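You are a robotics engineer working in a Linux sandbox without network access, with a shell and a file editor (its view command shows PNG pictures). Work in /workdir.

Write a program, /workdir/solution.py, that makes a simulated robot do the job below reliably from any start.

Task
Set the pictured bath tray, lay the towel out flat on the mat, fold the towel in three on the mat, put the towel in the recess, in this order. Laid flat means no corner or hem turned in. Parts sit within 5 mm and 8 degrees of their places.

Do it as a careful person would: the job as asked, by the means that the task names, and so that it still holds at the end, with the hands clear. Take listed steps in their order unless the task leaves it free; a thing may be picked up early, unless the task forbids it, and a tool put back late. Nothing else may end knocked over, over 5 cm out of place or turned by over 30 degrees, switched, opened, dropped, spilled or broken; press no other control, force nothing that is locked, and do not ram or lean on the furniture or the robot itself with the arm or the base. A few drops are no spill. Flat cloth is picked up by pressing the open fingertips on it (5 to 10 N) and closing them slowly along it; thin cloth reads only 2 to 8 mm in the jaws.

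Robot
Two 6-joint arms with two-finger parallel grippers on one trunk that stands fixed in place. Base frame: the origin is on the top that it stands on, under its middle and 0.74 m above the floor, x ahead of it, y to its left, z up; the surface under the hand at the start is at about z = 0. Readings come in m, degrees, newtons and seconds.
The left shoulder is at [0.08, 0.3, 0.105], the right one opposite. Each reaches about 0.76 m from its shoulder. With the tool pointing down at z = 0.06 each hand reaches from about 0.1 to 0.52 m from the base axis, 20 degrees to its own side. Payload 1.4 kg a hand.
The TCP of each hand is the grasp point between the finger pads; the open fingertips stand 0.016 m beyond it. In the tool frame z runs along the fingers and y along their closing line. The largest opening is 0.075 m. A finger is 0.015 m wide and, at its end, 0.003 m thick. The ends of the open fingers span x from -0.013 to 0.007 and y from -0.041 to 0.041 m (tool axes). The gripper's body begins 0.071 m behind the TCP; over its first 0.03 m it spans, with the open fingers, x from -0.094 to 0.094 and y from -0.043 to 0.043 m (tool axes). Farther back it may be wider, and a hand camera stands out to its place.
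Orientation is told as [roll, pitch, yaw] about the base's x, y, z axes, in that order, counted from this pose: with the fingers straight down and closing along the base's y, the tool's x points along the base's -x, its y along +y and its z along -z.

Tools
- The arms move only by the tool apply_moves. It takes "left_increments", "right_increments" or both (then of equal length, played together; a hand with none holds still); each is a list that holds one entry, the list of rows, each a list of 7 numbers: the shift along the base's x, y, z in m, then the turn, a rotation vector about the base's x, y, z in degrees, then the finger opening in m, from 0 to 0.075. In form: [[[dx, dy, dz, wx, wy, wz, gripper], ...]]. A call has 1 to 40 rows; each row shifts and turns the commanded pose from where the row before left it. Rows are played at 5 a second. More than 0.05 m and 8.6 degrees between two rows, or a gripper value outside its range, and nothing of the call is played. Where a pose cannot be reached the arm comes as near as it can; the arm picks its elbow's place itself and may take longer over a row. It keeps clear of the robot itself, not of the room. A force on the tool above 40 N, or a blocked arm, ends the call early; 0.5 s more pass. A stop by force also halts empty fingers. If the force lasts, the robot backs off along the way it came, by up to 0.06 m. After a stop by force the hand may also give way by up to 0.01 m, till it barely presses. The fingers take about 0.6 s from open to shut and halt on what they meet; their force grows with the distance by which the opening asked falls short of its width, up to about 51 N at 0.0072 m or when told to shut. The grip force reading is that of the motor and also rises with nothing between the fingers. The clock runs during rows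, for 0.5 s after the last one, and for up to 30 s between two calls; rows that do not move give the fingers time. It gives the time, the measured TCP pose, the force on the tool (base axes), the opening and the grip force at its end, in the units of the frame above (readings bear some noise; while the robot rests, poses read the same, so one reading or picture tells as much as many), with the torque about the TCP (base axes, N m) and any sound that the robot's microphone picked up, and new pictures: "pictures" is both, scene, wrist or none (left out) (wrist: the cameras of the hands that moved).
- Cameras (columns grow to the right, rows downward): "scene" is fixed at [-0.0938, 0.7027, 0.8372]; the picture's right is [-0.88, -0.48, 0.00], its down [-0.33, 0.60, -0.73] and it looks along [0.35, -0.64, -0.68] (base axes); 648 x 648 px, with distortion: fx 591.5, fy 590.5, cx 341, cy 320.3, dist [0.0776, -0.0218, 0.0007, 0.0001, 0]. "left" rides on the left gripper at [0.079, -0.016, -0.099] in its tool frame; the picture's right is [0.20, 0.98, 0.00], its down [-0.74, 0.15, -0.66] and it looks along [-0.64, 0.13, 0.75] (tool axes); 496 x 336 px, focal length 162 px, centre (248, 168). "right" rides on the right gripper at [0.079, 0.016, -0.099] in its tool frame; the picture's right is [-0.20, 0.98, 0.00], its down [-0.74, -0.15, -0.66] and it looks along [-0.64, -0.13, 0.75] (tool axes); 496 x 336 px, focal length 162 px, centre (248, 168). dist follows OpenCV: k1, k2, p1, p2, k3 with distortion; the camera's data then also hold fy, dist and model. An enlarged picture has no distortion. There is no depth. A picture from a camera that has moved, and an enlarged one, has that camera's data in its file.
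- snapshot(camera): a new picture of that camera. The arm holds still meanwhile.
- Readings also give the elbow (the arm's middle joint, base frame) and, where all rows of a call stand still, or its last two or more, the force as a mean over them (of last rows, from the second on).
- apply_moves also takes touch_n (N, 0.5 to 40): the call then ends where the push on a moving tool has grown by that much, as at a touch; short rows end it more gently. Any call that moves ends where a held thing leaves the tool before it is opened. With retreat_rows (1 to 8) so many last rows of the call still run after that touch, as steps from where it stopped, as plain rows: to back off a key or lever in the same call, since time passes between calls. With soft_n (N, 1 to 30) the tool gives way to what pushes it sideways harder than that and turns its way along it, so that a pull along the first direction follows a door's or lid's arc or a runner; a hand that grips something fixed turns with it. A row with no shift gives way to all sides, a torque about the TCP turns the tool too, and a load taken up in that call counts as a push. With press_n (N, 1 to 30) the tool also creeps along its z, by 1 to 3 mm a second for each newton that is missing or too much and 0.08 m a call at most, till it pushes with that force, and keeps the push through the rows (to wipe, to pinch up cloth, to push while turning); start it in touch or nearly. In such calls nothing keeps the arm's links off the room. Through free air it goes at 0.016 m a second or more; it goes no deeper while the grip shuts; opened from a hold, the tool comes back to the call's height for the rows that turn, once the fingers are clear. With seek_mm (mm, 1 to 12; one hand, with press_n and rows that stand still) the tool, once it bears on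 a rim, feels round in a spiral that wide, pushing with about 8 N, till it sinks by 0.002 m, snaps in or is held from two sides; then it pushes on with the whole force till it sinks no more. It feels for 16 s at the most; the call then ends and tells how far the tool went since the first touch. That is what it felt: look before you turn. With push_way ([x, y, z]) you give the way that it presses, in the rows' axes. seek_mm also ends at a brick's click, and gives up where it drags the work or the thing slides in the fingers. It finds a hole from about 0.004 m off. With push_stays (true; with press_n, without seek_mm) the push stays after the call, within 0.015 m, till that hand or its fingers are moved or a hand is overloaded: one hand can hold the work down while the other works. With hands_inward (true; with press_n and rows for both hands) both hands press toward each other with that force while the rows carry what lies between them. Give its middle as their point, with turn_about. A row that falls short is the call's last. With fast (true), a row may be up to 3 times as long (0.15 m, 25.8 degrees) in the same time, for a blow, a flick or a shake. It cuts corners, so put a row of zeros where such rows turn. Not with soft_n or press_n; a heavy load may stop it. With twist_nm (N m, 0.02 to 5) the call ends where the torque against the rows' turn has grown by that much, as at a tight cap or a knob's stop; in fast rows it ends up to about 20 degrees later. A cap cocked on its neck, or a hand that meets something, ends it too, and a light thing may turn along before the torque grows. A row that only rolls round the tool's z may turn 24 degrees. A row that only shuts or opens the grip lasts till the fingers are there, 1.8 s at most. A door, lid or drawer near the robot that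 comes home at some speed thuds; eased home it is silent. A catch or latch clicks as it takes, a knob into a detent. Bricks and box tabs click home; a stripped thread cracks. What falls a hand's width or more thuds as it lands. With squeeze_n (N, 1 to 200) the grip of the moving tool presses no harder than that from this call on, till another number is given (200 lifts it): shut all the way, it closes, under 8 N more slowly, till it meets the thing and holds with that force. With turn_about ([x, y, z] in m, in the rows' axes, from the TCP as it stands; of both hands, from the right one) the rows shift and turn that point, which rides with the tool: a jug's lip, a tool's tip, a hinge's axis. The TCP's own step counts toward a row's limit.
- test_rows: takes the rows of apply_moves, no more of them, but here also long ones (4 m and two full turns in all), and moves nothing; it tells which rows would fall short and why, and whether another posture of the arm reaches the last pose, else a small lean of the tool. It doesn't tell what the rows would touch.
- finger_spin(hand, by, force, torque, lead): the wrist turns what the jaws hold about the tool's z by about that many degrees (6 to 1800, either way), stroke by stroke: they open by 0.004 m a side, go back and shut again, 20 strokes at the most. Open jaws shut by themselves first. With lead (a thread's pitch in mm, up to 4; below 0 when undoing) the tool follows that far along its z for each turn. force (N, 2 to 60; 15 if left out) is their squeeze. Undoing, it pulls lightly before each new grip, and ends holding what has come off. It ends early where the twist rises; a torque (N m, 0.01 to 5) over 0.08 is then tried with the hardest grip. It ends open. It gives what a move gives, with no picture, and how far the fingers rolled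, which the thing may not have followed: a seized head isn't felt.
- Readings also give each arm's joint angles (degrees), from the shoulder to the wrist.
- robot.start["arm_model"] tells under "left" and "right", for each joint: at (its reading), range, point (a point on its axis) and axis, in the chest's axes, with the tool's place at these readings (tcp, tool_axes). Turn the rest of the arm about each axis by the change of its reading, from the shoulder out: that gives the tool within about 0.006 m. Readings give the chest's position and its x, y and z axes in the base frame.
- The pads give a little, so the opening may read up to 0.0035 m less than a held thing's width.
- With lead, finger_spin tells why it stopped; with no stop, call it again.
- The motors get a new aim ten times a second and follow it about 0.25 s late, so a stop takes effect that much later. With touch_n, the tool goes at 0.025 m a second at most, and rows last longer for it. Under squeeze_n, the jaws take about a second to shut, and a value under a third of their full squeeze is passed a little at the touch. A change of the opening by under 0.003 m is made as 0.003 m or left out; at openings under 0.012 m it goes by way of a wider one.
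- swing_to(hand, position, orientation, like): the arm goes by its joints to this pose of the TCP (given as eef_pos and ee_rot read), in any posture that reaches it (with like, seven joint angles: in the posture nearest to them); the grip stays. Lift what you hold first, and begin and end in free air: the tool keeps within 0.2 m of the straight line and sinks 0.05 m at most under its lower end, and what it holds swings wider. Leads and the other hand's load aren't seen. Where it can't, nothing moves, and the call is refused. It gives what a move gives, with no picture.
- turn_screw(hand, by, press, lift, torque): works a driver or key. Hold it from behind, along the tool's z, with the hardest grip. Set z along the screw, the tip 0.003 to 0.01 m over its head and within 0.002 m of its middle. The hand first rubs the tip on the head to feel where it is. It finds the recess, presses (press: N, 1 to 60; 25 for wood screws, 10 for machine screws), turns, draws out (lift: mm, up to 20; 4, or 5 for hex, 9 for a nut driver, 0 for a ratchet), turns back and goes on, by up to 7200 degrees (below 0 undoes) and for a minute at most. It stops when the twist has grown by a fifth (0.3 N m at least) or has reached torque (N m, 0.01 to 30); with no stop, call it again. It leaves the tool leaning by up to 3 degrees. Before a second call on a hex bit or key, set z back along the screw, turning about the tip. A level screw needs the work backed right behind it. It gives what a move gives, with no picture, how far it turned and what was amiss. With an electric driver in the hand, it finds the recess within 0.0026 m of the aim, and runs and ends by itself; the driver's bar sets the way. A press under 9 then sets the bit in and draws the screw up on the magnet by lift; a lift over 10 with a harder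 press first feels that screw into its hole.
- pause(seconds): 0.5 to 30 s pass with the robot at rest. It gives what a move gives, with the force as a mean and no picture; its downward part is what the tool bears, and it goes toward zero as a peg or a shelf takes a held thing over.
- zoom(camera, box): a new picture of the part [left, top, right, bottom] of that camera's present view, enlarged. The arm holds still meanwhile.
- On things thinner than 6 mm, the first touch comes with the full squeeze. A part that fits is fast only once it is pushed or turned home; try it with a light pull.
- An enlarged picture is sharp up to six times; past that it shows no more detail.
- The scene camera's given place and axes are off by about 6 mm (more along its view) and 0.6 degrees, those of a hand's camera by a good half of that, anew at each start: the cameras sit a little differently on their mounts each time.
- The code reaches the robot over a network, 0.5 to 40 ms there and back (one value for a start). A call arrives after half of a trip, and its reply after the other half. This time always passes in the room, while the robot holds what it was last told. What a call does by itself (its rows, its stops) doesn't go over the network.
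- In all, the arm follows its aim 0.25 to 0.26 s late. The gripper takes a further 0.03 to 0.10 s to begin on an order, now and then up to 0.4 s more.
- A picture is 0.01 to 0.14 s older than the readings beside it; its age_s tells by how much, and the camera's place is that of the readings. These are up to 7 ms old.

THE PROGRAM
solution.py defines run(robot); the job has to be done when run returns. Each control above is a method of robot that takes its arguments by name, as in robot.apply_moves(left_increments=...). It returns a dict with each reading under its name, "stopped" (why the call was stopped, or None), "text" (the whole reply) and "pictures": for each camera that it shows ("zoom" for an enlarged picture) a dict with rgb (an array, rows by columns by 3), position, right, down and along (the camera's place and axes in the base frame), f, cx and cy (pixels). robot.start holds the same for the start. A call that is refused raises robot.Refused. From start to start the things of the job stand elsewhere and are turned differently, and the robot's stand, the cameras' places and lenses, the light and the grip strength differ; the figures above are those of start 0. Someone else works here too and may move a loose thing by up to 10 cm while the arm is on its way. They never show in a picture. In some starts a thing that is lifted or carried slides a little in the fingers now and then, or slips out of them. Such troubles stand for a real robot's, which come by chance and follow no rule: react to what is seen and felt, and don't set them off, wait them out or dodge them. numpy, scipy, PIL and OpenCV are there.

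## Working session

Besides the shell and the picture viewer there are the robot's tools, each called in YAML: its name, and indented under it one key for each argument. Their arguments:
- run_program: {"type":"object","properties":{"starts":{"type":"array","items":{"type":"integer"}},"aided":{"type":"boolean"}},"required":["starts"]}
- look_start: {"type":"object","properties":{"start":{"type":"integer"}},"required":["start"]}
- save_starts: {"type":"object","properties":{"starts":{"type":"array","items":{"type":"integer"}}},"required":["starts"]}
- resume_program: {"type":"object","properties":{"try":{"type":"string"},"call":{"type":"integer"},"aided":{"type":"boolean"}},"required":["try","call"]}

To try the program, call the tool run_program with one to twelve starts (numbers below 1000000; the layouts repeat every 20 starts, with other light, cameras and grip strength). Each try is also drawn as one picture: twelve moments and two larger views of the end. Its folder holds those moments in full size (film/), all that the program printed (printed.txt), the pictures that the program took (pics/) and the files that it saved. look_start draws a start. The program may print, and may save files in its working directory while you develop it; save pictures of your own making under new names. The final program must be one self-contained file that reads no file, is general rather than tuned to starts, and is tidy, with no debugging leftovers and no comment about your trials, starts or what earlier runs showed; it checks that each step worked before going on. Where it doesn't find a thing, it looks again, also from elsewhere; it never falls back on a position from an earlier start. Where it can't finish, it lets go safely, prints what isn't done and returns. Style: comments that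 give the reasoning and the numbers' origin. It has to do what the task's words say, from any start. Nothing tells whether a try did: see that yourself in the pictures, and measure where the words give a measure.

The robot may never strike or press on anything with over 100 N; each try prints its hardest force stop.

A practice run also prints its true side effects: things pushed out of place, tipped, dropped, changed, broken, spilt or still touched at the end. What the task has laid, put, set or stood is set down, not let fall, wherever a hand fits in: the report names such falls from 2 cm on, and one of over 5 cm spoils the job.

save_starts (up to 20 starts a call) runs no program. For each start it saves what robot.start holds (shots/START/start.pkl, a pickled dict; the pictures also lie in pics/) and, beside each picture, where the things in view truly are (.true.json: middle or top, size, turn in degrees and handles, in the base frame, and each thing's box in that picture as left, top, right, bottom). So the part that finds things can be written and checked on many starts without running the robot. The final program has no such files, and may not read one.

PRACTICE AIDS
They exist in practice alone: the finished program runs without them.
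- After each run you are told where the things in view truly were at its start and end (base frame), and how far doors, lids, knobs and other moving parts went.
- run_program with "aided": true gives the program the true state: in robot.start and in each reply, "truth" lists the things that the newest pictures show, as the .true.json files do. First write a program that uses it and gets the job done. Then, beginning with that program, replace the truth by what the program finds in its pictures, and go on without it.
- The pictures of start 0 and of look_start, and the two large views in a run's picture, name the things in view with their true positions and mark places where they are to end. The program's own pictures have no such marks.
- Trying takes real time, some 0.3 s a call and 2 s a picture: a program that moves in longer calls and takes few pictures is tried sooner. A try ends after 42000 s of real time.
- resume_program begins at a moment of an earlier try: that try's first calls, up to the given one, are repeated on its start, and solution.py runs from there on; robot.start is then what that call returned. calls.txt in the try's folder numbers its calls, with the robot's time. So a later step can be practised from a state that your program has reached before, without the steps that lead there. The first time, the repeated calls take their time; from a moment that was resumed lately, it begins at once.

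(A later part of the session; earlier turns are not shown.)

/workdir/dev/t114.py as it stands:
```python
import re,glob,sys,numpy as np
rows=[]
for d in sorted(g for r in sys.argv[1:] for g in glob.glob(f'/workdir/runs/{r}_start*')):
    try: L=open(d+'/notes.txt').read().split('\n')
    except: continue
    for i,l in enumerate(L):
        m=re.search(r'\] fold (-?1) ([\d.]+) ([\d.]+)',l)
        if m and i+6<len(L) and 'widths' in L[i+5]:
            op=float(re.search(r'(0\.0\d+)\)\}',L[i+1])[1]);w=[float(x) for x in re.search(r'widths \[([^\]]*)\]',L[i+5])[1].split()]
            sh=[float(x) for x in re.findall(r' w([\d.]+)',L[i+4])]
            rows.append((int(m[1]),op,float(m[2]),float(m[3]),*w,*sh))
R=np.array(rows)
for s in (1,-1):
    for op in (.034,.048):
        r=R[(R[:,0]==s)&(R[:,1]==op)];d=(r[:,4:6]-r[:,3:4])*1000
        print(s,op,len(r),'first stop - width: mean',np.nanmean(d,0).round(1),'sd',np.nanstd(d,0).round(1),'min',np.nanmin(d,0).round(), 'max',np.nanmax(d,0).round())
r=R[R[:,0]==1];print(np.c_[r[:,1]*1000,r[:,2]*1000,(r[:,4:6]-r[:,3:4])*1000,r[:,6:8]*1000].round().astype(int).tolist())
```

run_program:
  starts: [76,77,78,79,80,82,83,84,86,89,93,95]
  aided: true

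```text
start 76: the program ran to its end; ended at 329 s after 200 calls; force stops 0; side effects: none; picture: runs/026_start76/film.png
truly, at the start (base frame, m): bath oil bottle middle [0.437, -0.4, 0.044], turned 16.0 degrees; lotion bottle middle [0.405, -0.538, 0.044], turned -19.0 degrees; mouthwash bottle middle [0.57, -0.475, 0.044], turned 57.0 degrees; cotton bud tub middle [0.272, -0.505, 0.038], turned 87.0 degrees; tub lid middle [0.224, -0.601, 0.009], turned -174.0 degrees; soap dish middle [0.327, -0.43, 0.009], turned 2.0 degrees; soap bar middle [0.214, -0.44, 0.011], turned -82.0 degrees; towel middle [0.365, 0.42, 0.019], its own corners [[0.461, 0.48, 0.004], [0.445, 0.339, 0.003], [0.285, 0.313, 0.003], [0.327, 0.552, 0.003]], 37% lying open; mat top [0.36, 0.085, 0.0], turned -90.0 degrees; recess top [0.355, -0.186, 0.006], turned -90.0 degrees; soap carton middle [0.22, -0.684, 0.01], turned -87.0 degrees; comb carton middle [0.284, -0.66, 0.009], turned -84.0 degrees; shampoo miniature middle [0.339, -0.614, 0.039], turned -44.0 degrees; face wipes pack middle [0.23, -0.8, 0.009], turned -90.0 degrees; toothbrush carton middle [0.402, -0.702, 0.01], turned -75.0 degrees; toothbrush carton middle [0.358, -0.785, 0.01], turned -80.0 degrees
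truly, at the end (base frame, m): bath oil bottle middle [0.437, -0.4, 0.044], turned 16.0 degrees; lotion bottle middle [0.405, -0.538, 0.044], turned -19.0 degrees; mouthwash bottle middle [0.57, -0.475, 0.044], turned 57.0 degrees; cotton bud tub middle [0.272, -0.505, 0.038], turned 87.0 degrees; tub lid middle [0.224, -0.601, 0.009], turned -174.0 degrees; soap dish middle [0.327, -0.43, 0.009], turned 2.0 degrees; soap bar middle [0.214, -0.44, 0.011], turned -82.0 degrees; towel middle [0.361, -0.194, 0.016], its own corners [[0.506, -0.229, 0.029], [0.513, -0.154, 0.018], [0.221, -0.152, 0.015], [0.21, -0.225, 0.032]], 34% lying open; mat top [0.36, 0.085, 0.0], turned -90.0 degrees; recess top [0.355, -0.186, 0.006], turned -90.0 degrees; bath tray middle [0.355, -0.235, 0.012], turned -90.0 degrees; shampoo miniature middle [0.339, -0.614, 0.039], turned -44.0 degrees; bath tray leaflet middle [0.635, -0.2, 0.133], turned -90.0 degrees; light switch rocker middle [0.735, 0.2, 0.403], turned to 7.0 degrees (shut -7.0, open 7.0); comb carton middle [0.284, -0.66, 0.009], turned -84.0 degrees
truly, parts that move: light switch rocker turns from -7 (shut) to 7 (open) degrees: 7 at the start, 7 to 7 on the way, 7 at the end
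done
329

start 77: the program ran to its end; ended at 489 s after 281 calls; force stops 0; side effects: none; picture: runs/026_start77/film.png
truly, at the start (base frame, m): bath oil bottle middle [0.649, -0.472, 0.044], turned 51.0 degrees; lotion bottle middle [0.506, -0.482, 0.044], turned -168.0 degrees; mouthwash bottle middle [0.57, -0.462, 0.044], turned -96.0 degrees; cotton bud tub middle [0.336, -0.529, 0.038], turned 92.0 degrees; tub lid middle [0.067, -0.503, 0.009], turned 86.0 degrees; soap dish middle [0.225, -0.411, 0.009], turned 12.0 degrees; soap bar middle [0.325, -0.405, 0.011], turned 88.0 degrees; towel middle [0.426, 0.451, 0.024], its own corners [[0.505, 0.529, 0.003], [0.515, 0.405, 0.003], [0.403, 0.337, 0.006], [0.413, 0.541, 0.003]], 25% lying open; mat top [0.36, 0.085, 0.0], turned -90.0 degrees; recess top [0.355, -0.186, 0.006], turned -90.0 degrees; shampoo miniature middle [0.339, -0.614, 0.039], turned -44.0 degrees; comb carton middle [0.284, -0.66, 0.009], turned -84.0 degrees; soap carton middle [0.22, -0.684, 0.01], turned -87.0 degrees; bath tray middle [0.355, -0.235, 0.012], turned -90.0 degrees; toothbrush carton middle [0.402, -0.702, 0.01], turned -75.0 degrees; face wipes pack middle [0.485, -0.632, 0.009], turned 0.0 degrees
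truly, at the end (base frame, m): bath oil bottle middle [0.649, -0.472, 0.044], turned 51.0 degrees; lotion bottle middle [0.506, -0.482, 0.044], turned -168.0 degrees; mouthwash bottle middle [0.57, -0.462, 0.044], turned -96.0 degrees; cotton bud tub middle [0.336, -0.529, 0.038], turned 92.0 degrees; tub lid middle [0.067, -0.503, 0.009], turned 86.0 degrees; soap dish middle [0.225, -0.411, 0.009], turned 12.0 degrees; soap bar middle [0.325, -0.405, 0.011], turned 88.0 degrees; towel middle [0.359, -0.189, 0.016], its own corners [[0.223, -0.154, 0.031], [0.214, -0.21, 0.029], [0.5, -0.222, 0.026], [0.512, -0.155, 0.016]], 36% lying open; mat top [0.36, 0.085, 0.0], turned -90.0 degrees; recess top [0.355, -0.186, 0.006], turned -90.0 degrees; bath tray middle [0.355, -0.235, 0.012], turned -90.0 degrees; shampoo miniature middle [0.339, -0.614, 0.039], turned -44.0 degrees; bath tray leaflet middle [0.635, -0.2, 0.133], turned -90.0 degrees; light switch rocker middle [0.735, 0.2, 0.403], turned to 7.0 degrees (shut -7.0, open 7.0); comb carton middle [0.284, -0.66, 0.009], turned -84.0 degrees
truly, parts that move: light switch rocker turns from -7 (shut) to 7 (open) degrees: 7 at the start, 7 to 7 on the way, 7 at the end
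done
489

start 78: the program ran to its end; ended at 805 s after 459 calls; force stops 0; side effects: none; picture: runs/026_start78/film.png
truly, at the start (base frame, m): bath oil bottle middle [0.367, -0.477, 0.044], turned 30.0 degrees; lotion bottle middle [0.554, -0.487, 0.044], turned -160.0 degrees; mouthwash bottle middle [0.259, -0.407, 0.044], turned -178.0 degrees; cotton bud tub middle [0.268, -0.559, 0.038], turned 46.0 degrees; tub lid middle [0.46, -0.444, 0.009], turned -57.0 degrees; soap dish middle [0.083, -0.5, 0.009], turned -149.0 degrees; soap bar middle [0.19, -0.406, 0.011], turned -98.0 degrees; towel middle [0.464, 0.448, 0.02], its own corners [[0.569, 0.46, 0.003], [0.495, 0.361, 0.003], [0.413, 0.317, 0.019], [0.508, 0.543, 0.003]], 29% lying open; mat top [0.36, 0.085, 0.0], turned -90.0 degrees; recess top [0.355, -0.186, 0.006], turned -90.0 degrees; shampoo miniature middle [0.339, -0.614, 0.039], turned -44.0 degrees; comb carton middle [0.284, -0.66, 0.009], turned -84.0 degrees; soap carton middle [0.22, -0.684, 0.01], turned -87.0 degrees; bath tray middle [0.355, -0.235, 0.012], turned -90.0 degrees; toothbrush carton middle [0.402, -0.702, 0.01], turned -75.0 degrees; face wipes pack middle [0.485, -0.632, 0.009], turned 0.0 degrees
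truly, at the end (base frame, m): bath oil bottle middle [0.367, -0.477, 0.044], turned 30.0 degrees; lotion bottle middle [0.554, -0.487, 0.044], turned -160.0 degrees; mouthwash bottle middle [0.259, -0.407, 0.044], turned -178.0 degrees; cotton bud tub middle [0.268, -0.559, 0.038], turned 46.0 degrees; tub lid middle [0.46, -0.444, 0.009], turned -57.0 degrees; soap dish middle [0.083, -0.5, 0.009], turned -149.0 degrees; soap bar middle [0.19, -0.406, 0.011], turned -98.0 degrees; towel middle [0.358, -0.189, 0.016], its own corners [[0.501, -0.147, 0.017], [0.214, -0.152, 0.02], [0.217, -0.231, 0.031], [0.506, -0.218, 0.032]], 35% lying open; mat top [0.36, 0.085, 0.0], turned -90.0 degrees; recess top [0.355, -0.186, 0.006], turned -90.0 degrees; bath tray middle [0.355, -0.235, 0.012], turned -90.0 degrees; shampoo miniature middle [0.339, -0.614, 0.039], turned -44.0 degrees; bath tray leaflet middle [0.635, -0.2, 0.133], turned -90.0 degrees; light switch rocker middle [0.735, 0.2, 0.403], turned to 7.0 degrees (shut -7.0, open 7.0); comb carton middle [0.284, -0.66, 0.009], turned -84.0 degrees
truly, parts that move: light switch rocker turns from -7 (shut) to 7 (open) degrees: 7 at the start, 7 to 7 on the way, 7 at the end
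time up
805

start 79: the program ran to its end; ended at 486 s after 283 calls; force stops 0; side effects: none; picture: runs/026_start79/film.png
truly, at the start (base frame, m): bath oil bottle middle [0.41, -0.444, 0.044], turned 89.0 degrees; lotion bottle middle [0.284, -0.471, 0.044], turned -43.0 degrees; mouthwash bottle middle [0.359, -0.506, 0.044], turned 123.0 degrees; cotton bud tub middle [0.552, -0.451, 0.038], turned -85.0 degrees; tub lid middle [0.182, -0.478, 0.009], turned 154.0 degrees; soap dish middle [0.368, -0.375, 0.009], turned -1.0 degrees; soap bar middle [0.255, -0.38, 0.011], turned -93.0 degrees; towel middle [0.374, 0.429, 0.017], its own corners [[0.49, 0.438, 0.003], [0.425, 0.326, 0.003], [0.28, 0.323, 0.003], [0.364, 0.576, 0.003]], 41% lying open; mat top [0.36, 0.135, 0.0], turned -90.0 degrees; recess top [0.355, -0.136, 0.006], turned -90.0 degrees; shampoo miniature middle [0.339, -0.564, 0.039], turned -44.0 degrees; soap carton middle [0.22, -0.634, 0.01], turned -87.0 degrees; comb carton middle [0.284, -0.61, 0.009], turned -84.0 degrees; toothbrush carton middle [0.402, -0.652, 0.01], turned -75.0 degrees; face wipes pack middle [0.23, -0.75, 0.009], turned -90.0 degrees; toothbrush carton middle [0.358, -0.735, 0.01], turned -80.0 degrees
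truly, at the end (base frame, m): bath oil bottle middle [0.41, -0.444, 0.044], turned 89.0 degrees; lotion bottle middle [0.284, -0.471, 0.044], turned -43.0 degrees; mouthwash bottle middle [0.359, -0.506, 0.044], turned 123.0 degrees; cotton bud tub middle [0.552, -0.451, 0.038], turned -85.0 degrees; tub lid middle [0.182, -0.478, 0.009], turned 154.0 degrees; soap dish middle [0.368, -0.375, 0.009], turned -1.0 degrees; soap bar middle [0.255, -0.38, 0.011], turned -93.0 degrees; towel middle [0.353, -0.139, 0.016], its own corners [[0.202, -0.101, 0.015], [0.218, -0.176, 0.038], [0.506, -0.152, 0.031], [0.496, -0.094, 0.019]], 36% lying open; mat top [0.36, 0.135, 0.0], turned -90.0 degrees; recess top [0.355, -0.136, 0.006], turned -90.0 degrees; bath tray middle [0.355, -0.185, 0.012], turned -90.0 degrees; shampoo miniature middle [0.339, -0.564, 0.039], turned -44.0 degrees; comb carton middle [0.284, -0.61, 0.009], turned -84.0 degrees; bath tray leaflet middle [0.635, -0.15, 0.133], turned -90.0 degrees; soap carton middle [0.22, -0.634, 0.01], turned -87.0 degrees; face wipes pack middle [0.485, -0.582, 0.009], turned 0.0 degrees
truly, parts that move: light switch rocker turns from -7 (shut) to 7 (open) degrees: 7 at the start, 7 to 7 on the way, 7 at the end
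done
486

start 80: the program ran to its end; ended at 307 s after 182 calls; force stops 0; side effects: none; picture: runs/026_start80/film.png
truly, at the start (base frame, m): bath oil bottle middle [0.486, -0.422, 0.044], turned 71.0 degrees; lotion bottle middle [0.479, -0.539, 0.044], turned 110.0 degrees; mouthwash bottle middle [0.41, -0.431, 0.044], turned 14.0 degrees; cotton bud tub middle [0.387, -0.51, 0.038], turned 107.0 degrees; tub lid middle [0.23, -0.553, 0.009], turned -86.0 degrees; soap dish middle [0.301, -0.441, 0.009], turned -3.0 degrees; soap bar middle [0.212, -0.411, 0.011], turned -128.0 degrees; towel middle [0.372, 0.429, 0.024], its own corners [[0.447, 0.475, 0.004], [0.431, 0.344, 0.003], [0.263, 0.344, 0.003], [0.409, 0.511, 0.007]], 26% lying open; mat top [0.36, 0.085, 0.0], turned -90.0 degrees; recess top [0.355, -0.186, 0.006], turned -90.0 degrees; shampoo miniature middle [0.339, -0.614, 0.039], turned -44.0 degrees; soap carton middle [0.22, -0.684, 0.01], turned -87.0 degrees; comb carton middle [0.284, -0.66, 0.009], turned -84.0 degrees; face wipes pack middle [0.23, -0.8, 0.009], turned -90.0 degrees; toothbrush carton middle [0.402, -0.702, 0.01], turned -75.0 degrees; toothbrush carton middle [0.358, -0.785, 0.01], turned -80.0 degrees
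truly, at the end (base frame, m): bath oil bottle middle [0.486, -0.422, 0.044], turned 71.0 degrees; lotion bottle middle [0.479, -0.539, 0.044], turned 110.0 degrees; mouthwash bottle middle [0.41, -0.431, 0.044], turned 14.0 degrees; cotton bud tub middle [0.387, -0.51, 0.038], turned 107.0 degrees; tub lid middle [0.23, -0.553, 0.009], turned -86.0 degrees; soap dish middle [0.301, -0.441, 0.009], turned -3.0 degrees; soap bar middle [0.212, -0.411, 0.011], turned -128.0 degrees; towel middle [0.356, -0.189, 0.016], its own corners [[0.217, -0.143, 0.016], [0.213, -0.229, 0.029], [0.49, -0.236, 0.032], [0.504, -0.156, 0.017]], 35% lying open; mat top [0.36, 0.085, 0.0], turned -90.0 degrees; recess top [0.355, -0.186, 0.006], turned -90.0 degrees; bath tray middle [0.355, -0.235, 0.012], turned -90.0 degrees; shampoo miniature middle [0.339, -0.614, 0.039], turned -44.0 degrees; bath tray leaflet middle [0.635, -0.2, 0.133], turned -90.0 degrees; light switch rocker middle [0.735, 0.2, 0.403], turned to 7.0 degrees (shut -7.0, open 7.0); comb carton middle [0.284, -0.66, 0.009], turned -84.0 degrees; face wipes pack middle [0.485, -0.632, 0.009], turned 0.0 degrees
truly, parts that move: light switch rocker turns from -7 (shut) to 7 (open) degrees: 7 at the start, 7 to 7 on the way, 7 at the end
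done
307

start 82: the program ran to its end; ended at 801 s after 479 calls; force stops 0; side effects: none; picture: runs/026_start82/film.png
truly, at the start (base frame, m): bath oil bottle middle [0.275, -0.555, 0.044], turned -115.0 degrees; lotion bottle middle [0.537, -0.455, 0.044], turned -139.0 degrees; mouthwash bottle middle [0.454, -0.454, 0.044], turned 95.0 degrees; cotton bud tub middle [0.39, -0.412, 0.038], turned -68.0 degrees; tub lid middle [0.064, -0.482, 0.009], turned 164.0 degrees; soap dish middle [0.601, -0.561, 0.009], turned -143.0 degrees; soap bar middle [0.218, -0.467, 0.011], turned -33.0 degrees; towel middle [0.402, 0.363, 0.023], its own corners [[0.483, 0.435, 0.003], [0.475, 0.297, 0.003], [0.342, 0.248, 0.003], [0.415, 0.455, 0.004]], 25% lying open; mat top [0.36, 0.085, 0.0], turned -90.0 degrees; recess top [0.355, -0.186, 0.006], turned -90.0 degrees; shampoo miniature middle [0.339, -0.614, 0.039], turned -44.0 degrees; comb carton middle [0.284, -0.66, 0.009], turned -84.0 degrees; soap carton middle [0.22, -0.684, 0.01], turned -87.0 degrees; bath tray middle [0.355, -0.235, 0.012], turned -90.0 degrees; toothbrush carton middle [0.402, -0.702, 0.01], turned -75.0 degrees; face wipes pack middle [0.485, -0.632, 0.009], turned 0.0 degrees
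truly, at the end (base frame, m): bath oil bottle middle [0.275, -0.555, 0.044], turned -115.0 degrees; lotion bottle middle [0.537, -0.455, 0.044], turned -139.0 degrees; mouthwash bottle middle [0.454, -0.454, 0.044], turned 95.0 degrees; tub lid middle [0.064, -0.482, 0.009], turned 164.0 degrees; soap dish middle [0.601, -0.561, 0.009], turned -143.0 degrees; soap bar middle [0.218, -0.467, 0.011], turned -33.0 degrees; towel middle [0.332, 0.084, 0.006], its own corners [[0.222, 0.231, 0.005], [0.294, 0.221, 0.012], [0.328, -0.069, 0.012], [0.23, -0.061, 0.004]], 64% lying open; mat top [0.36, 0.085, 0.0], turned -90.0 degrees; bath tray middle [0.355, -0.237, 0.012], turned -90.0 degrees; bath tray leaflet middle [0.635, -0.2, 0.133], turned -90.0 degrees
truly, parts that move: light switch rocker turns from -7 (shut) to 7 (open) degrees: 7 at the start, 7 to 7 on the way, 7 at the end
time up
801

start 83: the program ran to its end; ended at 706 s after 430 calls; force stops 0; side effects: none; picture: runs/026_start83/film.png
truly, at the start (base frame, m): bath oil bottle middle [0.49, -0.45, 0.044], turned -169.0 degrees; lotion bottle middle [0.627, -0.465, 0.044], turned -156.0 degrees; mouthwash bottle middle [0.116, -0.522, 0.044], turned -79.0 degrees; cotton bud tub middle [0.194, -0.531, 0.038], turned 162.0 degrees; tub lid middle [0.394, -0.462, 0.009], turned 99.0 degrees; soap dish middle [0.308, -0.427, 0.009], turned -6.0 degrees; soap bar middle [0.208, -0.444, 0.011], turned 166.0 degrees; towel middle [0.345, 0.466, 0.018], its own corners [[0.457, 0.513, 0.003], [0.428, 0.39, 0.003], [0.256, 0.335, 0.003], [0.328, 0.598, 0.003]], 40% lying open; mat top [0.36, 0.085, 0.0], turned -90.0 degrees; recess top [0.355, -0.186, 0.006],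 turned -90.0 degrees; shampoo miniature middle [0.339, -0.614, 0.039], turned -44.0 degrees; comb carton middle [0.284, -0.66, 0.009], turned -84.0 degrees; soap carton middle [0.22, -0.684, 0.01], turned -87.0 degrees; bath tray middle [0.355, -0.235, 0.012], turned -90.0 degrees; toothbrush carton middle [0.402, -0.702, 0.01], turned -75.0 degrees; face wipes pack middle [0.485, -0.632, 0.009], turned 0.0 degrees
truly, at the end (base frame, m): bath oil bottle middle [0.49, -0.45, 0.044], turned -169.0 degrees; lotion bottle middle [0.627, -0.465, 0.044], turned -156.0 degrees; mouthwash bottle middle [0.116, -0.522, 0.044], turned -79.0 degrees; cotton bud tub middle [0.194, -0.531, 0.038], turned 162.0 degrees; tub lid middle [0.394, -0.462, 0.009], turned 99.0 degrees; soap dish middle [0.308, -0.427, 0.009], turned -6.0 degrees; soap bar middle [0.208, -0.444, 0.011], turned 166.0 degrees; towel middle [0.356, -0.192, 0.016], its own corners [[0.504, -0.15, 0.013], [0.21, -0.151, 0.018], [0.22, -0.216, 0.041], [0.506, -0.217, 0.032]], 35% lying open; mat top [0.36, 0.085, 0.0], turned -90.0 degrees; recess top [0.355, -0.186, 0.006], turned -90.0 degrees; bath tray middle [0.355, -0.235, 0.012], turned -90.0 degrees; shampoo miniature middle [0.339, -0.614, 0.039], turned -44.0 degrees; bath tray leaflet middle [0.635, -0.2, 0.133], turned -90.0 degrees; light switch rocker middle [0.735, 0.2, 0.403], turned to 7.0 degrees (shut -7.0, open 7.0); comb carton middle [0.284, -0.66, 0.009], turned -84.0 degrees; face wipes pack middle [0.485, -0.632, 0.009], turned 0.0 degrees
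truly, parts that move: light switch rocker turns from -7 (shut) to 7 (open) degrees: 7 at the start, 7 to 7 on the way, 7 at the end
done
706

start 84: the program ran to its end; ended at 291 s after 180 calls; force stops 0; side effects: none; picture: runs/026_start84/film.png
truly, at the start (base frame, m): bath oil bottle middle [0.265, -0.532, 0.044], turned 68.0 degrees; lotion bottle middle [0.465, -0.569, 0.044], turned 18.0 degrees; mouthwash bottle middle [0.61, -0.457, 0.044], turned 179.0 degrees; cotton bud tub middle [0.494, -0.483, 0.038], turned -7.0 degrees; tub lid middle [0.342, -0.533, 0.009], turned 148.0 degrees; soap dish middle [0.34, -0.425, 0.009], turned 19.0 degrees; soap bar middle [0.24, -0.448, 0.011], turned 133.0 degrees; towel middle [0.426, 0.434, 0.016], its own corners [[0.538, 0.444, 0.003], [0.481, 0.326, 0.003], [0.316, 0.347, 0.003], [0.408, 0.581, 0.003]], 42% lying open; mat top [0.36, 0.085, 0.0], turned -90.0 degrees; recess top [0.355, -0.186, 0.006], turned -90.0 degrees; shampoo miniature middle [0.339, -0.614, 0.039], turned -44.0 degrees; comb carton middle [0.284, -0.66, 0.009], turned -84.0 degrees; soap carton middle [0.22, -0.684, 0.01], turned -87.0 degrees; bath tray middle [0.355, -0.235, 0.012], turned -90.0 degrees; toothbrush carton middle [0.402, -0.702, 0.01], turned -75.0 degrees; face wipes pack middle [0.485, -0.632, 0.009], turned 0.0 degrees
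truly, at the end (base frame, m): bath oil bottle middle [0.265, -0.532, 0.044], turned 68.0 degrees; lotion bottle middle [0.465, -0.569, 0.044], turned 18.0 degrees; mouthwash bottle middle [0.61, -0.457, 0.044], turned 179.0 degrees; cotton bud tub middle [0.494, -0.483, 0.038], turned -7.0 degrees; tub lid middle [0.342, -0.533, 0.009], turned 148.0 degrees; soap dish middle [0.34, -0.425, 0.009], turned 19.0 degrees; soap bar middle [0.24, -0.448, 0.011], turned 133.0 degrees; towel middle [0.354, -0.189, 0.016], its own corners [[0.497, -0.148, 0.014], [0.201, -0.151, 0.019], [0.213, -0.234, 0.031], [0.508, -0.214, 0.031]], 36% lying open; mat top [0.36, 0.085, 0.0], turned -90.0 degrees; recess top [0.355, -0.186, 0.006], turned -90.0 degrees; bath tray middle [0.355, -0.235, 0.012], turned -90.0 degrees; shampoo miniature middle [0.339, -0.614, 0.039], turned -44.0 degrees; bath tray leaflet middle [0.635, -0.2, 0.133], turned -90.0 degrees; light switch rocker middle [0.735, 0.2, 0.403], turned to 7.0 degrees (shut -7.0, open 7.0); comb carton middle [0.284, -0.66, 0.009], turned -84.0 degrees
truly, parts that move: light switch rocker turns from -7 (shut) to 7 (open) degrees: 7 at the start, 7 to 7 on the way, 7 at the end
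done
291

start 86: the program ran to its end; ended at 665 s after 365 calls; force stops 0; side effects: none; picture: runs/026_start86/film.png
truly, at the start (base frame, m): bath oil bottle middle [0.28, -0.549, 0.044], turned -137.0 degrees; lotion bottle middle [0.644, -0.483, 0.044], turned -55.0 degrees; mouthwash bottle middle [0.104, -0.517, 0.044], turned 13.0 degrees; cotton bud tub middle [0.496, -0.438, 0.038], turned -152.0 degrees; tub lid middle [0.362, -0.542, 0.009], turned 125.0 degrees; soap dish middle [0.284, -0.425, 0.009], turned -72.0 degrees; soap bar middle [0.133, -0.581, 0.011], turned -14.0 degrees; towel middle [0.433, 0.442, 0.02], its own corners [[0.53, 0.502, 0.003], [0.497, 0.379, 0.003], [0.433, 0.298, 0.026], [0.422, 0.555, 0.003]], 31% lying open; mat top [0.36, 0.085, 0.0], turned -90.0 degrees; recess top [0.355, -0.186, 0.006], turned -90.0 degrees; shampoo miniature middle [0.339, -0.614, 0.039], turned -44.0 degrees; comb carton middle [0.284, -0.66, 0.009], turned -84.0 degrees; soap carton middle [0.22, -0.684, 0.01], turned -87.0 degrees; toothbrush carton middle [0.402, -0.702, 0.01], turned -75.0 degrees; bath tray middle [0.355, -0.235, 0.012], turned -90.0 degrees; face wipes pack middle [0.485, -0.632, 0.009], turned 0.0 degrees
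truly, at the end (base frame, m): bath oil bottle middle [0.28, -0.549, 0.044], turned -137.0 degrees; lotion bottle middle [0.644, -0.483, 0.044], turned -55.0 degrees; mouthwash bottle middle [0.104, -0.517, 0.044], turned 13.0 degrees; cotton bud tub middle [0.496, -0.438, 0.038], turned -152.0 degrees; tub lid middle [0.362, -0.542, 0.009], turned 125.0 degrees; soap dish middle [0.284, -0.425, 0.009], turned -72.0 degrees; soap bar middle [0.133, -0.581, 0.011], turned -14.0 degrees; towel middle [0.358, -0.188, 0.016], its own corners [[0.495, -0.141, 0.016], [0.223, -0.147, 0.016], [0.211, -0.229, 0.029], [0.502, -0.228, 0.036]], 35% lying open; mat top [0.36, 0.085, 0.0], turned -90.0 degrees; recess top [0.355, -0.186, 0.006], turned -90.0 degrees; bath tray middle [0.355, -0.235, 0.012], turned -90.0 degrees; shampoo miniature middle [0.339, -0.614, 0.039], turned -44.0 degrees; bath tray leaflet middle [0.635, -0.2, 0.133], turned -90.0 degrees; light switch rocker middle [0.735, 0.2, 0.403], turned to 7.0 degrees (shut -7.0, open 7.0); comb carton middle [0.284, -0.66, 0.009], turned -84.0 degrees
truly, parts that move: light switch rocker turns from -7 (shut) to 7 (open) degrees: 7 at the start, 7 to 7 on the way, 7 at the end
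done
665

start 89: the program ran to its end; ended at 806 s after 420 calls; force stops 1, the hardest at 40 N; side effects: none; picture: runs/026_start89/film.png
truly, at the start (base frame, m): bath oil bottle middle [0.433, -0.308, 0.044], turned -37.0 degrees; lotion bottle middle [0.212, -0.326, 0.044], turned 40.0 degrees; mouthwash bottle middle [0.556, -0.356, 0.044], turned -9.0 degrees; cotton bud tub middle [0.47, -0.418, 0.038], turned 97.0 degrees; tub lid middle [0.27, -0.412, 0.009], turned 128.0 degrees; soap dish middle [0.33, -0.327, 0.009], turned -5.0 degrees; soap bar middle [0.152, -0.485, 0.011], turned -11.0 degrees; towel middle [0.473, 0.549, 0.022], its own corners [[0.579, 0.553, 0.003], [0.5, 0.461, 0.003], [0.394, 0.44, 0.015], [0.516, 0.637, 0.003]], 26% lying open; mat top [0.36, 0.185, 0.0], turned -90.0 degrees; recess top [0.355, -0.086, 0.006], turned -90.0 degrees; shampoo miniature middle [0.339, -0.514, 0.039], turned -44.0 degrees; comb carton middle [0.284, -0.56, 0.009], turned -84.0 degrees; soap carton middle [0.22, -0.584, 0.01], turned -87.0 degrees; toothbrush carton middle [0.402, -0.602, 0.01], turned -75.0 degrees; face wipes pack middle [0.485, -0.532, 0.009], turned 0.0 degrees; toothbrush carton middle [0.358, -0.685, 0.01], turned -80.0 degrees
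truly, at the end (base frame, m): bath oil bottle middle [0.433, -0.308, 0.044], turned -37.0 degrees; lotion bottle middle [0.212, -0.326, 0.044], turned 40.0 degrees; mouthwash bottle middle [0.556, -0.356, 0.044], turned -9.0 degrees; cotton bud tub middle [0.47, -0.418, 0.038], turned 97.0 degrees; tub lid middle [0.27, -0.412, 0.009], turned 128.0 degrees; soap dish middle [0.331, -0.335, 0.009], turned 3.0 degrees; soap bar middle [0.152, -0.485, 0.011], turned -11.0 degrees; towel middle [0.318, 0.175, 0.006], its own corners [[0.455, 0.325, 0.004], [0.175, 0.32, 0.005], [0.176, 0.029, 0.008], [0.467, 0.047, 0.046]], 94% lying open; mat top [0.36, 0.185, 0.0], turned -90.0 degrees; recess top [0.356, -0.127, 0.006], turned 8.0 degrees; bath tray middle [0.405, -0.12, 0.012], turned 8.0 degrees; bath tray leaflet middle [0.654, -0.119, 0.133], turned -90.0 degrees; light switch rocker middle [0.735, 0.3, 0.403], turned to 7.0 degrees (shut -7.0, open 7.0)
truly, parts that move: light switch rocker turns from -7 (shut) to 7 (open) degrees: 7 at the start, 7 to 7 on the way, 7 at the end
time up
806

start 93: the program ran to its end; ended at 374 s after 225 calls; force stops 0; side effects: none; picture: runs/026_start93/film.png
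truly, at the start (base frame, m): bath oil bottle middle [0.151, -0.457, 0.044], turned -1.0 degrees; lotion bottle middle [0.215, -0.405, 0.044], turned -113.0 degrees; mouthwash bottle middle [0.476, -0.475, 0.044], turned 136.0 degrees; cotton bud tub middle [0.368, -0.55, 0.038], turned -122.0 degrees; tub lid middle [0.334, -0.425, 0.009], turned -38.0 degrees; soap dish middle [0.237, -0.511, 0.009], turned -62.0 degrees; soap bar middle [0.046, -0.482, 0.011], turned 42.0 degrees; towel middle [0.402, 0.356, 0.022], its own corners [[0.504, 0.371, 0.003], [0.442, 0.258, 0.003], [0.282, 0.285, 0.003], [0.452, 0.429, 0.009]], 26% lying open; recess top [0.305, -0.186, 0.006], turned -90.0 degrees; shampoo miniature middle [0.289, -0.614, 0.039], turned -44.0 degrees; comb carton middle [0.234, -0.66, 0.009], turned -84.0 degrees; soap carton middle [0.17, -0.684, 0.01], turned -87.0 degrees; toothbrush carton middle [0.352, -0.702, 0.01], turned -75.0 degrees; face wipes pack middle [0.18, -0.8, 0.009], turned -90.0 degrees; face wipes pack middle [0.435, -0.632, 0.009], turned 0.0 degrees; toothbrush carton middle [0.308, -0.785, 0.01], turned -80.0 degrees
truly, at the end (base frame, m): bath oil bottle middle [0.151, -0.457, 0.044], turned -1.0 degrees; lotion bottle middle [0.215, -0.405, 0.044], turned -113.0 degrees; mouthwash bottle middle [0.476, -0.475, 0.044], turned 136.0 degrees; cotton bud tub middle [0.368, -0.55, 0.038], turned -122.0 degrees; tub lid middle [0.334, -0.425, 0.009], turned -38.0 degrees; soap dish middle [0.237, -0.511, 0.009], turned -62.0 degrees; soap bar middle [0.046, -0.482, 0.011], turned 42.0 degrees; towel middle [0.315, -0.188, 0.016], its own corners [[0.458, -0.154, 0.016], [0.169, -0.148, 0.025], [0.171, -0.228, 0.026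], [0.458, -0.225, 0.03]], 35% lying open; mat top [0.31, 0.085, 0.0], turned -90.0 degrees; recess top [0.305, -0.186, 0.006], turned -90.0 degrees; bath tray middle [0.305, -0.235, 0.012], turned -90.0 degrees; bath tray leaflet middle [0.585, -0.2, 0.133], turned -90.0 degrees; light switch rocker middle [0.685, 0.2, 0.403], turned to 7.0 degrees (shut -7.0, open 7.0); shampoo miniature middle [0.289, -0.614, 0.039], turned -44.0 degrees; face wipes pack middle [0.435, -0.632, 0.009], turned 0.0 degrees; comb carton middle [0.234, -0.66, 0.009], turned -84.0 degrees
truly, parts that move: light switch rocker turns from -7 (shut) to 7 (open) degrees: 7 at the start, 7 to 7 on the way, 7 at the end
done
374

start 95: the program ran to its end; ended at 454 s after 246 calls; force stops 0; side effects: none; picture: runs/026_start95/film.png
truly, at the start (base frame, m): bath oil bottle middle [0.483, -0.306, 0.044], turned -38.0 degrees; lotion bottle middle [0.383, -0.316, 0.044], turned -175.0 degrees; mouthwash bottle middle [0.639, -0.388, 0.044], turned -69.0 degrees; cotton bud tub middle [0.548, -0.432, 0.038], turned 21.0 degrees; tub lid middle [0.24, -0.436, 0.009], turned -160.0 degrees; soap dish middle [0.247, -0.335, 0.009], turned -137.0 degrees; soap bar middle [0.123, -0.488, 0.011], turned -1.0 degrees; towel middle [0.371, 0.553, 0.02], its own corners [[0.459, 0.61, 0.003], [0.433, 0.485, 0.003], [0.349, 0.411, 0.021], [0.378, 0.67, 0.003]], 29% lying open; mat top [0.36, 0.185, 0.0], turned -90.0 degrees; recess top [0.355, -0.086, 0.006], turned -90.0 degrees; shampoo miniature middle [0.339, -0.514, 0.039], turned -44.0 degrees; comb carton middle [0.284, -0.56, 0.009], turned -84.0 degrees; soap carton middle [0.22, -0.584, 0.01], turned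 -87.0 degrees; toothbrush carton middle [0.402, -0.602, 0.01], turned -75.0 degrees; face wipes pack middle [0.485, -0.532, 0.009], turned 0.0 degrees; toothbrush carton middle [0.358, -0.685, 0.01], turned -80.0 degrees
truly, at the end (base frame, m): bath oil bottle middle [0.483, -0.306, 0.044], turned -38.0 degrees; lotion bottle middle [0.383, -0.316, 0.044], turned -175.0 degrees; mouthwash bottle middle [0.639, -0.388, 0.044], turned -69.0 degrees; cotton bud tub middle [0.548, -0.432, 0.038], turned 21.0 degrees; tub lid middle [0.24, -0.436, 0.009], turned -160.0 degrees; soap dish middle [0.247, -0.335, 0.009], turned -137.0 degrees; soap bar middle [0.123, -0.488, 0.011], turned -1.0 degrees; towel middle [0.362, -0.094, 0.016], its own corners [[0.505, -0.05, 0.018], [0.22, -0.062, 0.017], [0.219, -0.142, 0.034], [0.509, -0.129, 0.035]], 34% lying open; mat top [0.36, 0.185, 0.0], turned -90.0 degrees; recess top [0.355, -0.086, 0.006], turned -90.0 degrees; bath tray middle [0.355, -0.135, 0.012], turned -90.0 degrees; shampoo miniature middle [0.339, -0.514, 0.039], turned -44.0 degrees; comb carton middle [0.284, -0.56, 0.009], turned -84.0 degrees; soap carton middle [0.22, -0.584, 0.01], turned -87.0 degrees; face wipes pack middle [0.485, -0.532, 0.009], turned 0.0 degrees; toothbrush carton middle [0.402, -0.602, 0.01], turned -75.0 degrees
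truly, parts that move: light switch rocker turns from -7 (shut) to 7 (open) degrees: 7 at the start, 7 to 7 on the way, 7 at the end
done
454
```

```bash
cd /workdir; python3 dev/t57.py 026 77 78 79 82 83 86 89; python3 dev/t114.py 026 | head -4
```

```text
## 77: <22: 0.24/0.25 147x201 b43 @444,438,7> <41: 0.41/0.42 189x332 b39 @459,84,10> LAY1(s22F h145 r148) <71: 0.82/0.82 282x298 b15 @390,69,4> !fingers have no hold on towel! <95: 0.82/0.83 284x292 b8 @390,73,5> LAY1(s179F h145 r16) <127: 0.78/0.8 297x258 b5 @375,87,-5> <146: 0.76/0.77 251x298 b4 @357,354,-36> <166: 0.85/0.86 298x297 b4 @401,101,-22> LAY1(s236F h175 r172) <197: 0.98/0.98 296x301 b5 @373,69,-3> FLAT@367 FOLD1 w[193 18] <224: 0.64/0.65 193x302 b3 @337,71,-5> FOLD-1 w[112 099] w[101 097] <255: 0.34/0.36 103x302 b4 @370,66,-6> FOLDED@444 carry <281: 0.33/0.36 298x101 b9 @351,-199,-4>
## 78: <22: 0.27/0.29 144x239 b21 @462,445,-32> <43: 0.38/0.39 156x347 b31 @465,91,14> !fingers have no hold on towel! <65: 0.37/0.39 157x343 b33 @463,89,13> LAY1(s188F h16 r172) <95: 0.63/0.64 262x254 b47 @382,133,-6> !a move was cut short! <125: 0.64/0.64 270x258 b41 @385,115,-2> LAY1(s192F h13 r16) <155: 0.66/0.66 256x279 b26 @387,103,5> LAY1(s175F h16 r148) <187: 0.58/0.58 249x268 b8 @373,118,4> !a move was stopped in row 4 (left hand): t! <200: 0.58/0.58 251x266 b13 @377,119,5> LAY1(s188F h175 r172) <231: 0.66/0.66 255x287 b20 @404,88,0> LAY-1(s274F h145 r172) <261: 0.66/0.68 294x268 b5 @242,62,-34> !fingers have no hold on towel! <283: 0.67/0.67 315x279 b15 @246,46,-39> <302: 0.64/0.66 297x269 b12 @302,341,40> <322: 0.71/0.72 311x285 b7 @399,126,-24> LAY-1(s23F h145 r172) <355: 0.99/0.99 299x299 b2 @303,92,2> TOW1 <379: 0.99/0.99 301x299 b4 @366,89,1> FLAT@689 FOLD1 w[193 199] <406: 0.65/0.65 196x301 b3 @333,80,2> FOLD-1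 w[1   098] w[099 091] <436: 0.33/0.34 100x302 b3 @367,83,5> FOLDED@762 carry
## 79: <22: 0.40/0.41 221x236 b16 @356,416,-46> <41: 0.63/0.63 268x280 b29 @413,139,-24> LAY-1(s227F h145 r172) <68: 0.75/0.76 287x291 b5 @299,109,-10> !a move was stopped in row 9 (right hand): ! <90: 0.58/0.59 272x269 b22 @282,148,-39> !fingers have no hold on towel! <109: 0.57/0.58 268x277 b24 @284,149,-36> <132: 0.72/0.74 280x296 b4 @313,437,-33> <152: 0.74/0.75 285x295 b3 @409,135,-28> LAY-1(s214F h145 r16) <182: 0.92/0.93 279x306 b2 @307,128,0> TOW1 <202: 0.99/0.98 303x296 b4 @359,126,2> FLAT@368 FOLD1 w[185 201] <230: 0.64/0.65 196x301 b4 @323,123,5> FOLD-1 w[097 11] w[094 095] <258: 0.35/0.37 104x308 b4 @353,128,7> FOLDED@442 carry <283: 0.33/0.36 303x102 b7 @348,-145,-1>
## 82: <22: 0.25/0.25 138x225 b38 @399,353,1> <42: 0.40/0.42 185x324 b22 @449,95,37> LAY-1(s312F h145 r172) <71: 0.42/0.43 198x382 b728 @276,80,1> LAY1(s228F h145 r148) <99: 0.86/0.86 294x297 b3 @361,88,-5> TOW-1 <122: 0.96/0.97 295x301 b5 @308,110,9> !fingers have no hold on towel! <144: 0.95/0.96 295x296 b4 @306,104,11> TOW1 !fingers have no hold on towel! <165: 0.96/0.96 303x293 b3 @310,111,12> TOW1 <191: 0.97/0.98 293x298 b3 @364,131,0> LAY1(s223T h16 r148) <221: 0.98/0.99 297x298 b4 @366,65,4> TOW-1 <244: 1.00/1.0 302x298 b4 @346,60,3> FLAT@419 FOLD1 w[195 186] <271: 0.64/0.65 193x301 b2 @304,56,-3> FOLD-1 w[105 1] w[1   099] <299: 0.35/0.37 106x305 b5 @331,55,-4> FOLDED@493 carry <327: 0.26/0.29 299x100 b32 @375,-173,-4> !folds have come apart! <333: 0.27/0.29 308x103 b25 @373,-179,-4> <360: 0.25/0.26 261x115 b29 @462,171,12> LAY-1(s2F h145 r16) <391: 0.57/0.58 295x281 b7 @239,94,35> LAY1(s254F h16 r172) <426: 0.94/0.96 292x296 b5 @383,78,-1> TOW-1 <448: 1.00/1.0 300x298 b3 @346,84,1> FLAT@755 FOLD1 w[184 194] <474: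 0.63/0.64 192x303 b3 @312,84,3> FOLD-1
## 83: <22: 0.39/0.4 200x267 b38 @340,454,-10> <43: 0.87/0.88 283x298 b21 @409,90,-22> LAY-1(s216T h145 r16) <70: 0.97/0.97 297x307 b4 @322,59,-6> TOW1 <98: 0.92/0.93 295x292 b4 @372,45,8> LAY-1(s221T h145 r16) <127: 0.90/0.91 294x304 b3 @326,66,-3> TOW1 <154: 0.97/0.98 294x298 b2 @354,58,2> FLAT@283 FOLD1 w[207 19] w[206 191] <182: 0.67/0.68 204x299 b3 @320,53,1> FOLD-1 w[108 09] w[1   088] <209: 0.33/0.35 101x304 b5 @363,48,0> FOLDED@351 carry <237: 0.26/0.3 296x108 b29 @364,-185,-9> !folds have come apart! <243: 0.27/0.3 302x110 b25 @364,-191,-9> <264: 0.39/0.4 127x301 b4 @410,103,-41> LAY-1(s219T h145 r172) <291: 0.67/0.67 213x300 b4 @288,76,-3> LAY1(s25F h16 r172) <328: 0.97/0.98 293x298 b6 @386,83,-9> TOW-1 <347: 0.99/0.99 301x298 b4 @349,93,-2> FLAT@590 FOLD1 w[193 192] <375: 0.64/0.65 196x300 b7 @315,89,-2> FOLD-1 w[104 102] w[102 09] w[093 09] <407: 0.35/0.36 107x301 b5 @350,90,-1> FOLDED@668 carry <430: 0.32/0.35 303x101 b6 @342,-200,-1>
## 86: <22: 0.29/0.31 139x250 b18 @434,430,-10> <42: 0.39/0.4 156x378 b344 @449,108,23> LAY1(s215F h13 r148) <73: 0.63/0.64 284x285 b179 @361,120,-6> LAY1(s214F h175 r172) <104: 0.68/0.69 288x268 b30 @377,94,2> LAY1(s215F h175 r172) <135: 0.67/0.68 284x268 b41 @378,79,2> LAY1(s2F h16 r148) <166: 0.64/0.65 282x265 b37 @353,107,-4> <187: 0.70/0.72 252x306 b27 @346,350,45> !a move was stopped in row 3 (left hand): t! <201: 0.70/0.72 255x300 b14 @343,351,45> <221: 0.78/0.8 325x272 b4 @407,119,-21> LAY-1(s266T h145 r172) <249: 0.77/0.77 253x309 b28 @284,102,15> LAY1(s231T h16 r16) <279: 0.97/0.98 295x296 b4 @373,82,1> FLAT@541 FOLD1 w[21  194] w[209 195] w[207 196] w[205 196] <315: 0.67/0.69 206x296 b2 @344,79,2> FOLD-1 w[105 097] w[099 097] <342: 0.34/0.37 109x300 b7 @382,79,2> FOLDED@623 carry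 <365: 0.33/0.35 300x104 b5 @360,-182,2>
## 89: <23: 0.25/0.26 149x229 b7 @488,518,-23> <51: 0.35/0.38 151x299 b15 @462,129,-17> LAY-1(s268F h145 r172) <82: 0.33/0.35 131x330 b13 @237,167,4> LAY-1(s304F h145 r172) <111: 0.36/0.38 144x347 b788 @243,171,5> LAY1(s248F h115 r16) <142: 0.45/0.46 182x343 b14 @427,139,-2> !a move was stopped in row 12 (left hand): ! <165: 0.23/0.23 152x185 b56 @433,55,-40> !fingers have no hold on towel! <181: 0.22/0.22 169x150 b32 @436,49,44> LAY1(s15F h13 r172) looseF <219: 0.71/0.74 280x287 b15 @419,221,-44> !a move was stopped in row 2 (left hand): t! <238: 0.75/0.74 282x300 b6 @414,215,-45> looseF looseF !a move was stopped in row 10 (right hand):! <269: 0.45/0.48 298x210 b5 @399,184,9> looseF <289: 0.52/0.52 216x309 b7 @376,468,-27> <312: 0.60/0.59 254x324 b15 @424,180,-17> LAY1(s181F h115 r172) looseF <346: 0.92/0.91 299x295 b5 @382,173,-5> TOW-1 looseF looseF <370: 0.97/0.97 302x295 b4 @351,185,1> TOW1 <394: 0.97/0.97 304x297 b7 @369,190,3> looseF LAY-1(s203T h145 r172) looseF <419: 0.97/0.94 308x297 b3 @323,166,0> TOW1/workdir/dev/t114.py:16: RuntimeWarning: Mean of empty slice
  print(s,op,len(r),'first stop - width: mean',np.nanmean(d,0).round(1),'sd',np.nanstd(d,0).round(1),'min',np.nanmin(d,0).round(), 'max',np.nanmax(d,0).round())
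numpy/lib/_nanfunctions_impl.py:2015: RuntimeWarning: Degrees of freedom <= 0 for slice.
  var = nanvar(a, axis=axis, dtype=dtype, out=out, ddof=ddof,
Traceback (most recent call last):
  File "/workdir/dev/t114.py", line 16, in <module>
    print(s,op,len(r),'first stop - width: mean',np.nanmean(d,0).round(1),'sd',np.nanstd(d,0).round(1),'min',np.nanmin(d,0).round(), 'max',np.nanmax(d,0).round())
                                                                                                             ~~~~~~~~~^^^^^
ValueError: zero-size array to reduction operation fmin which has no identity
```

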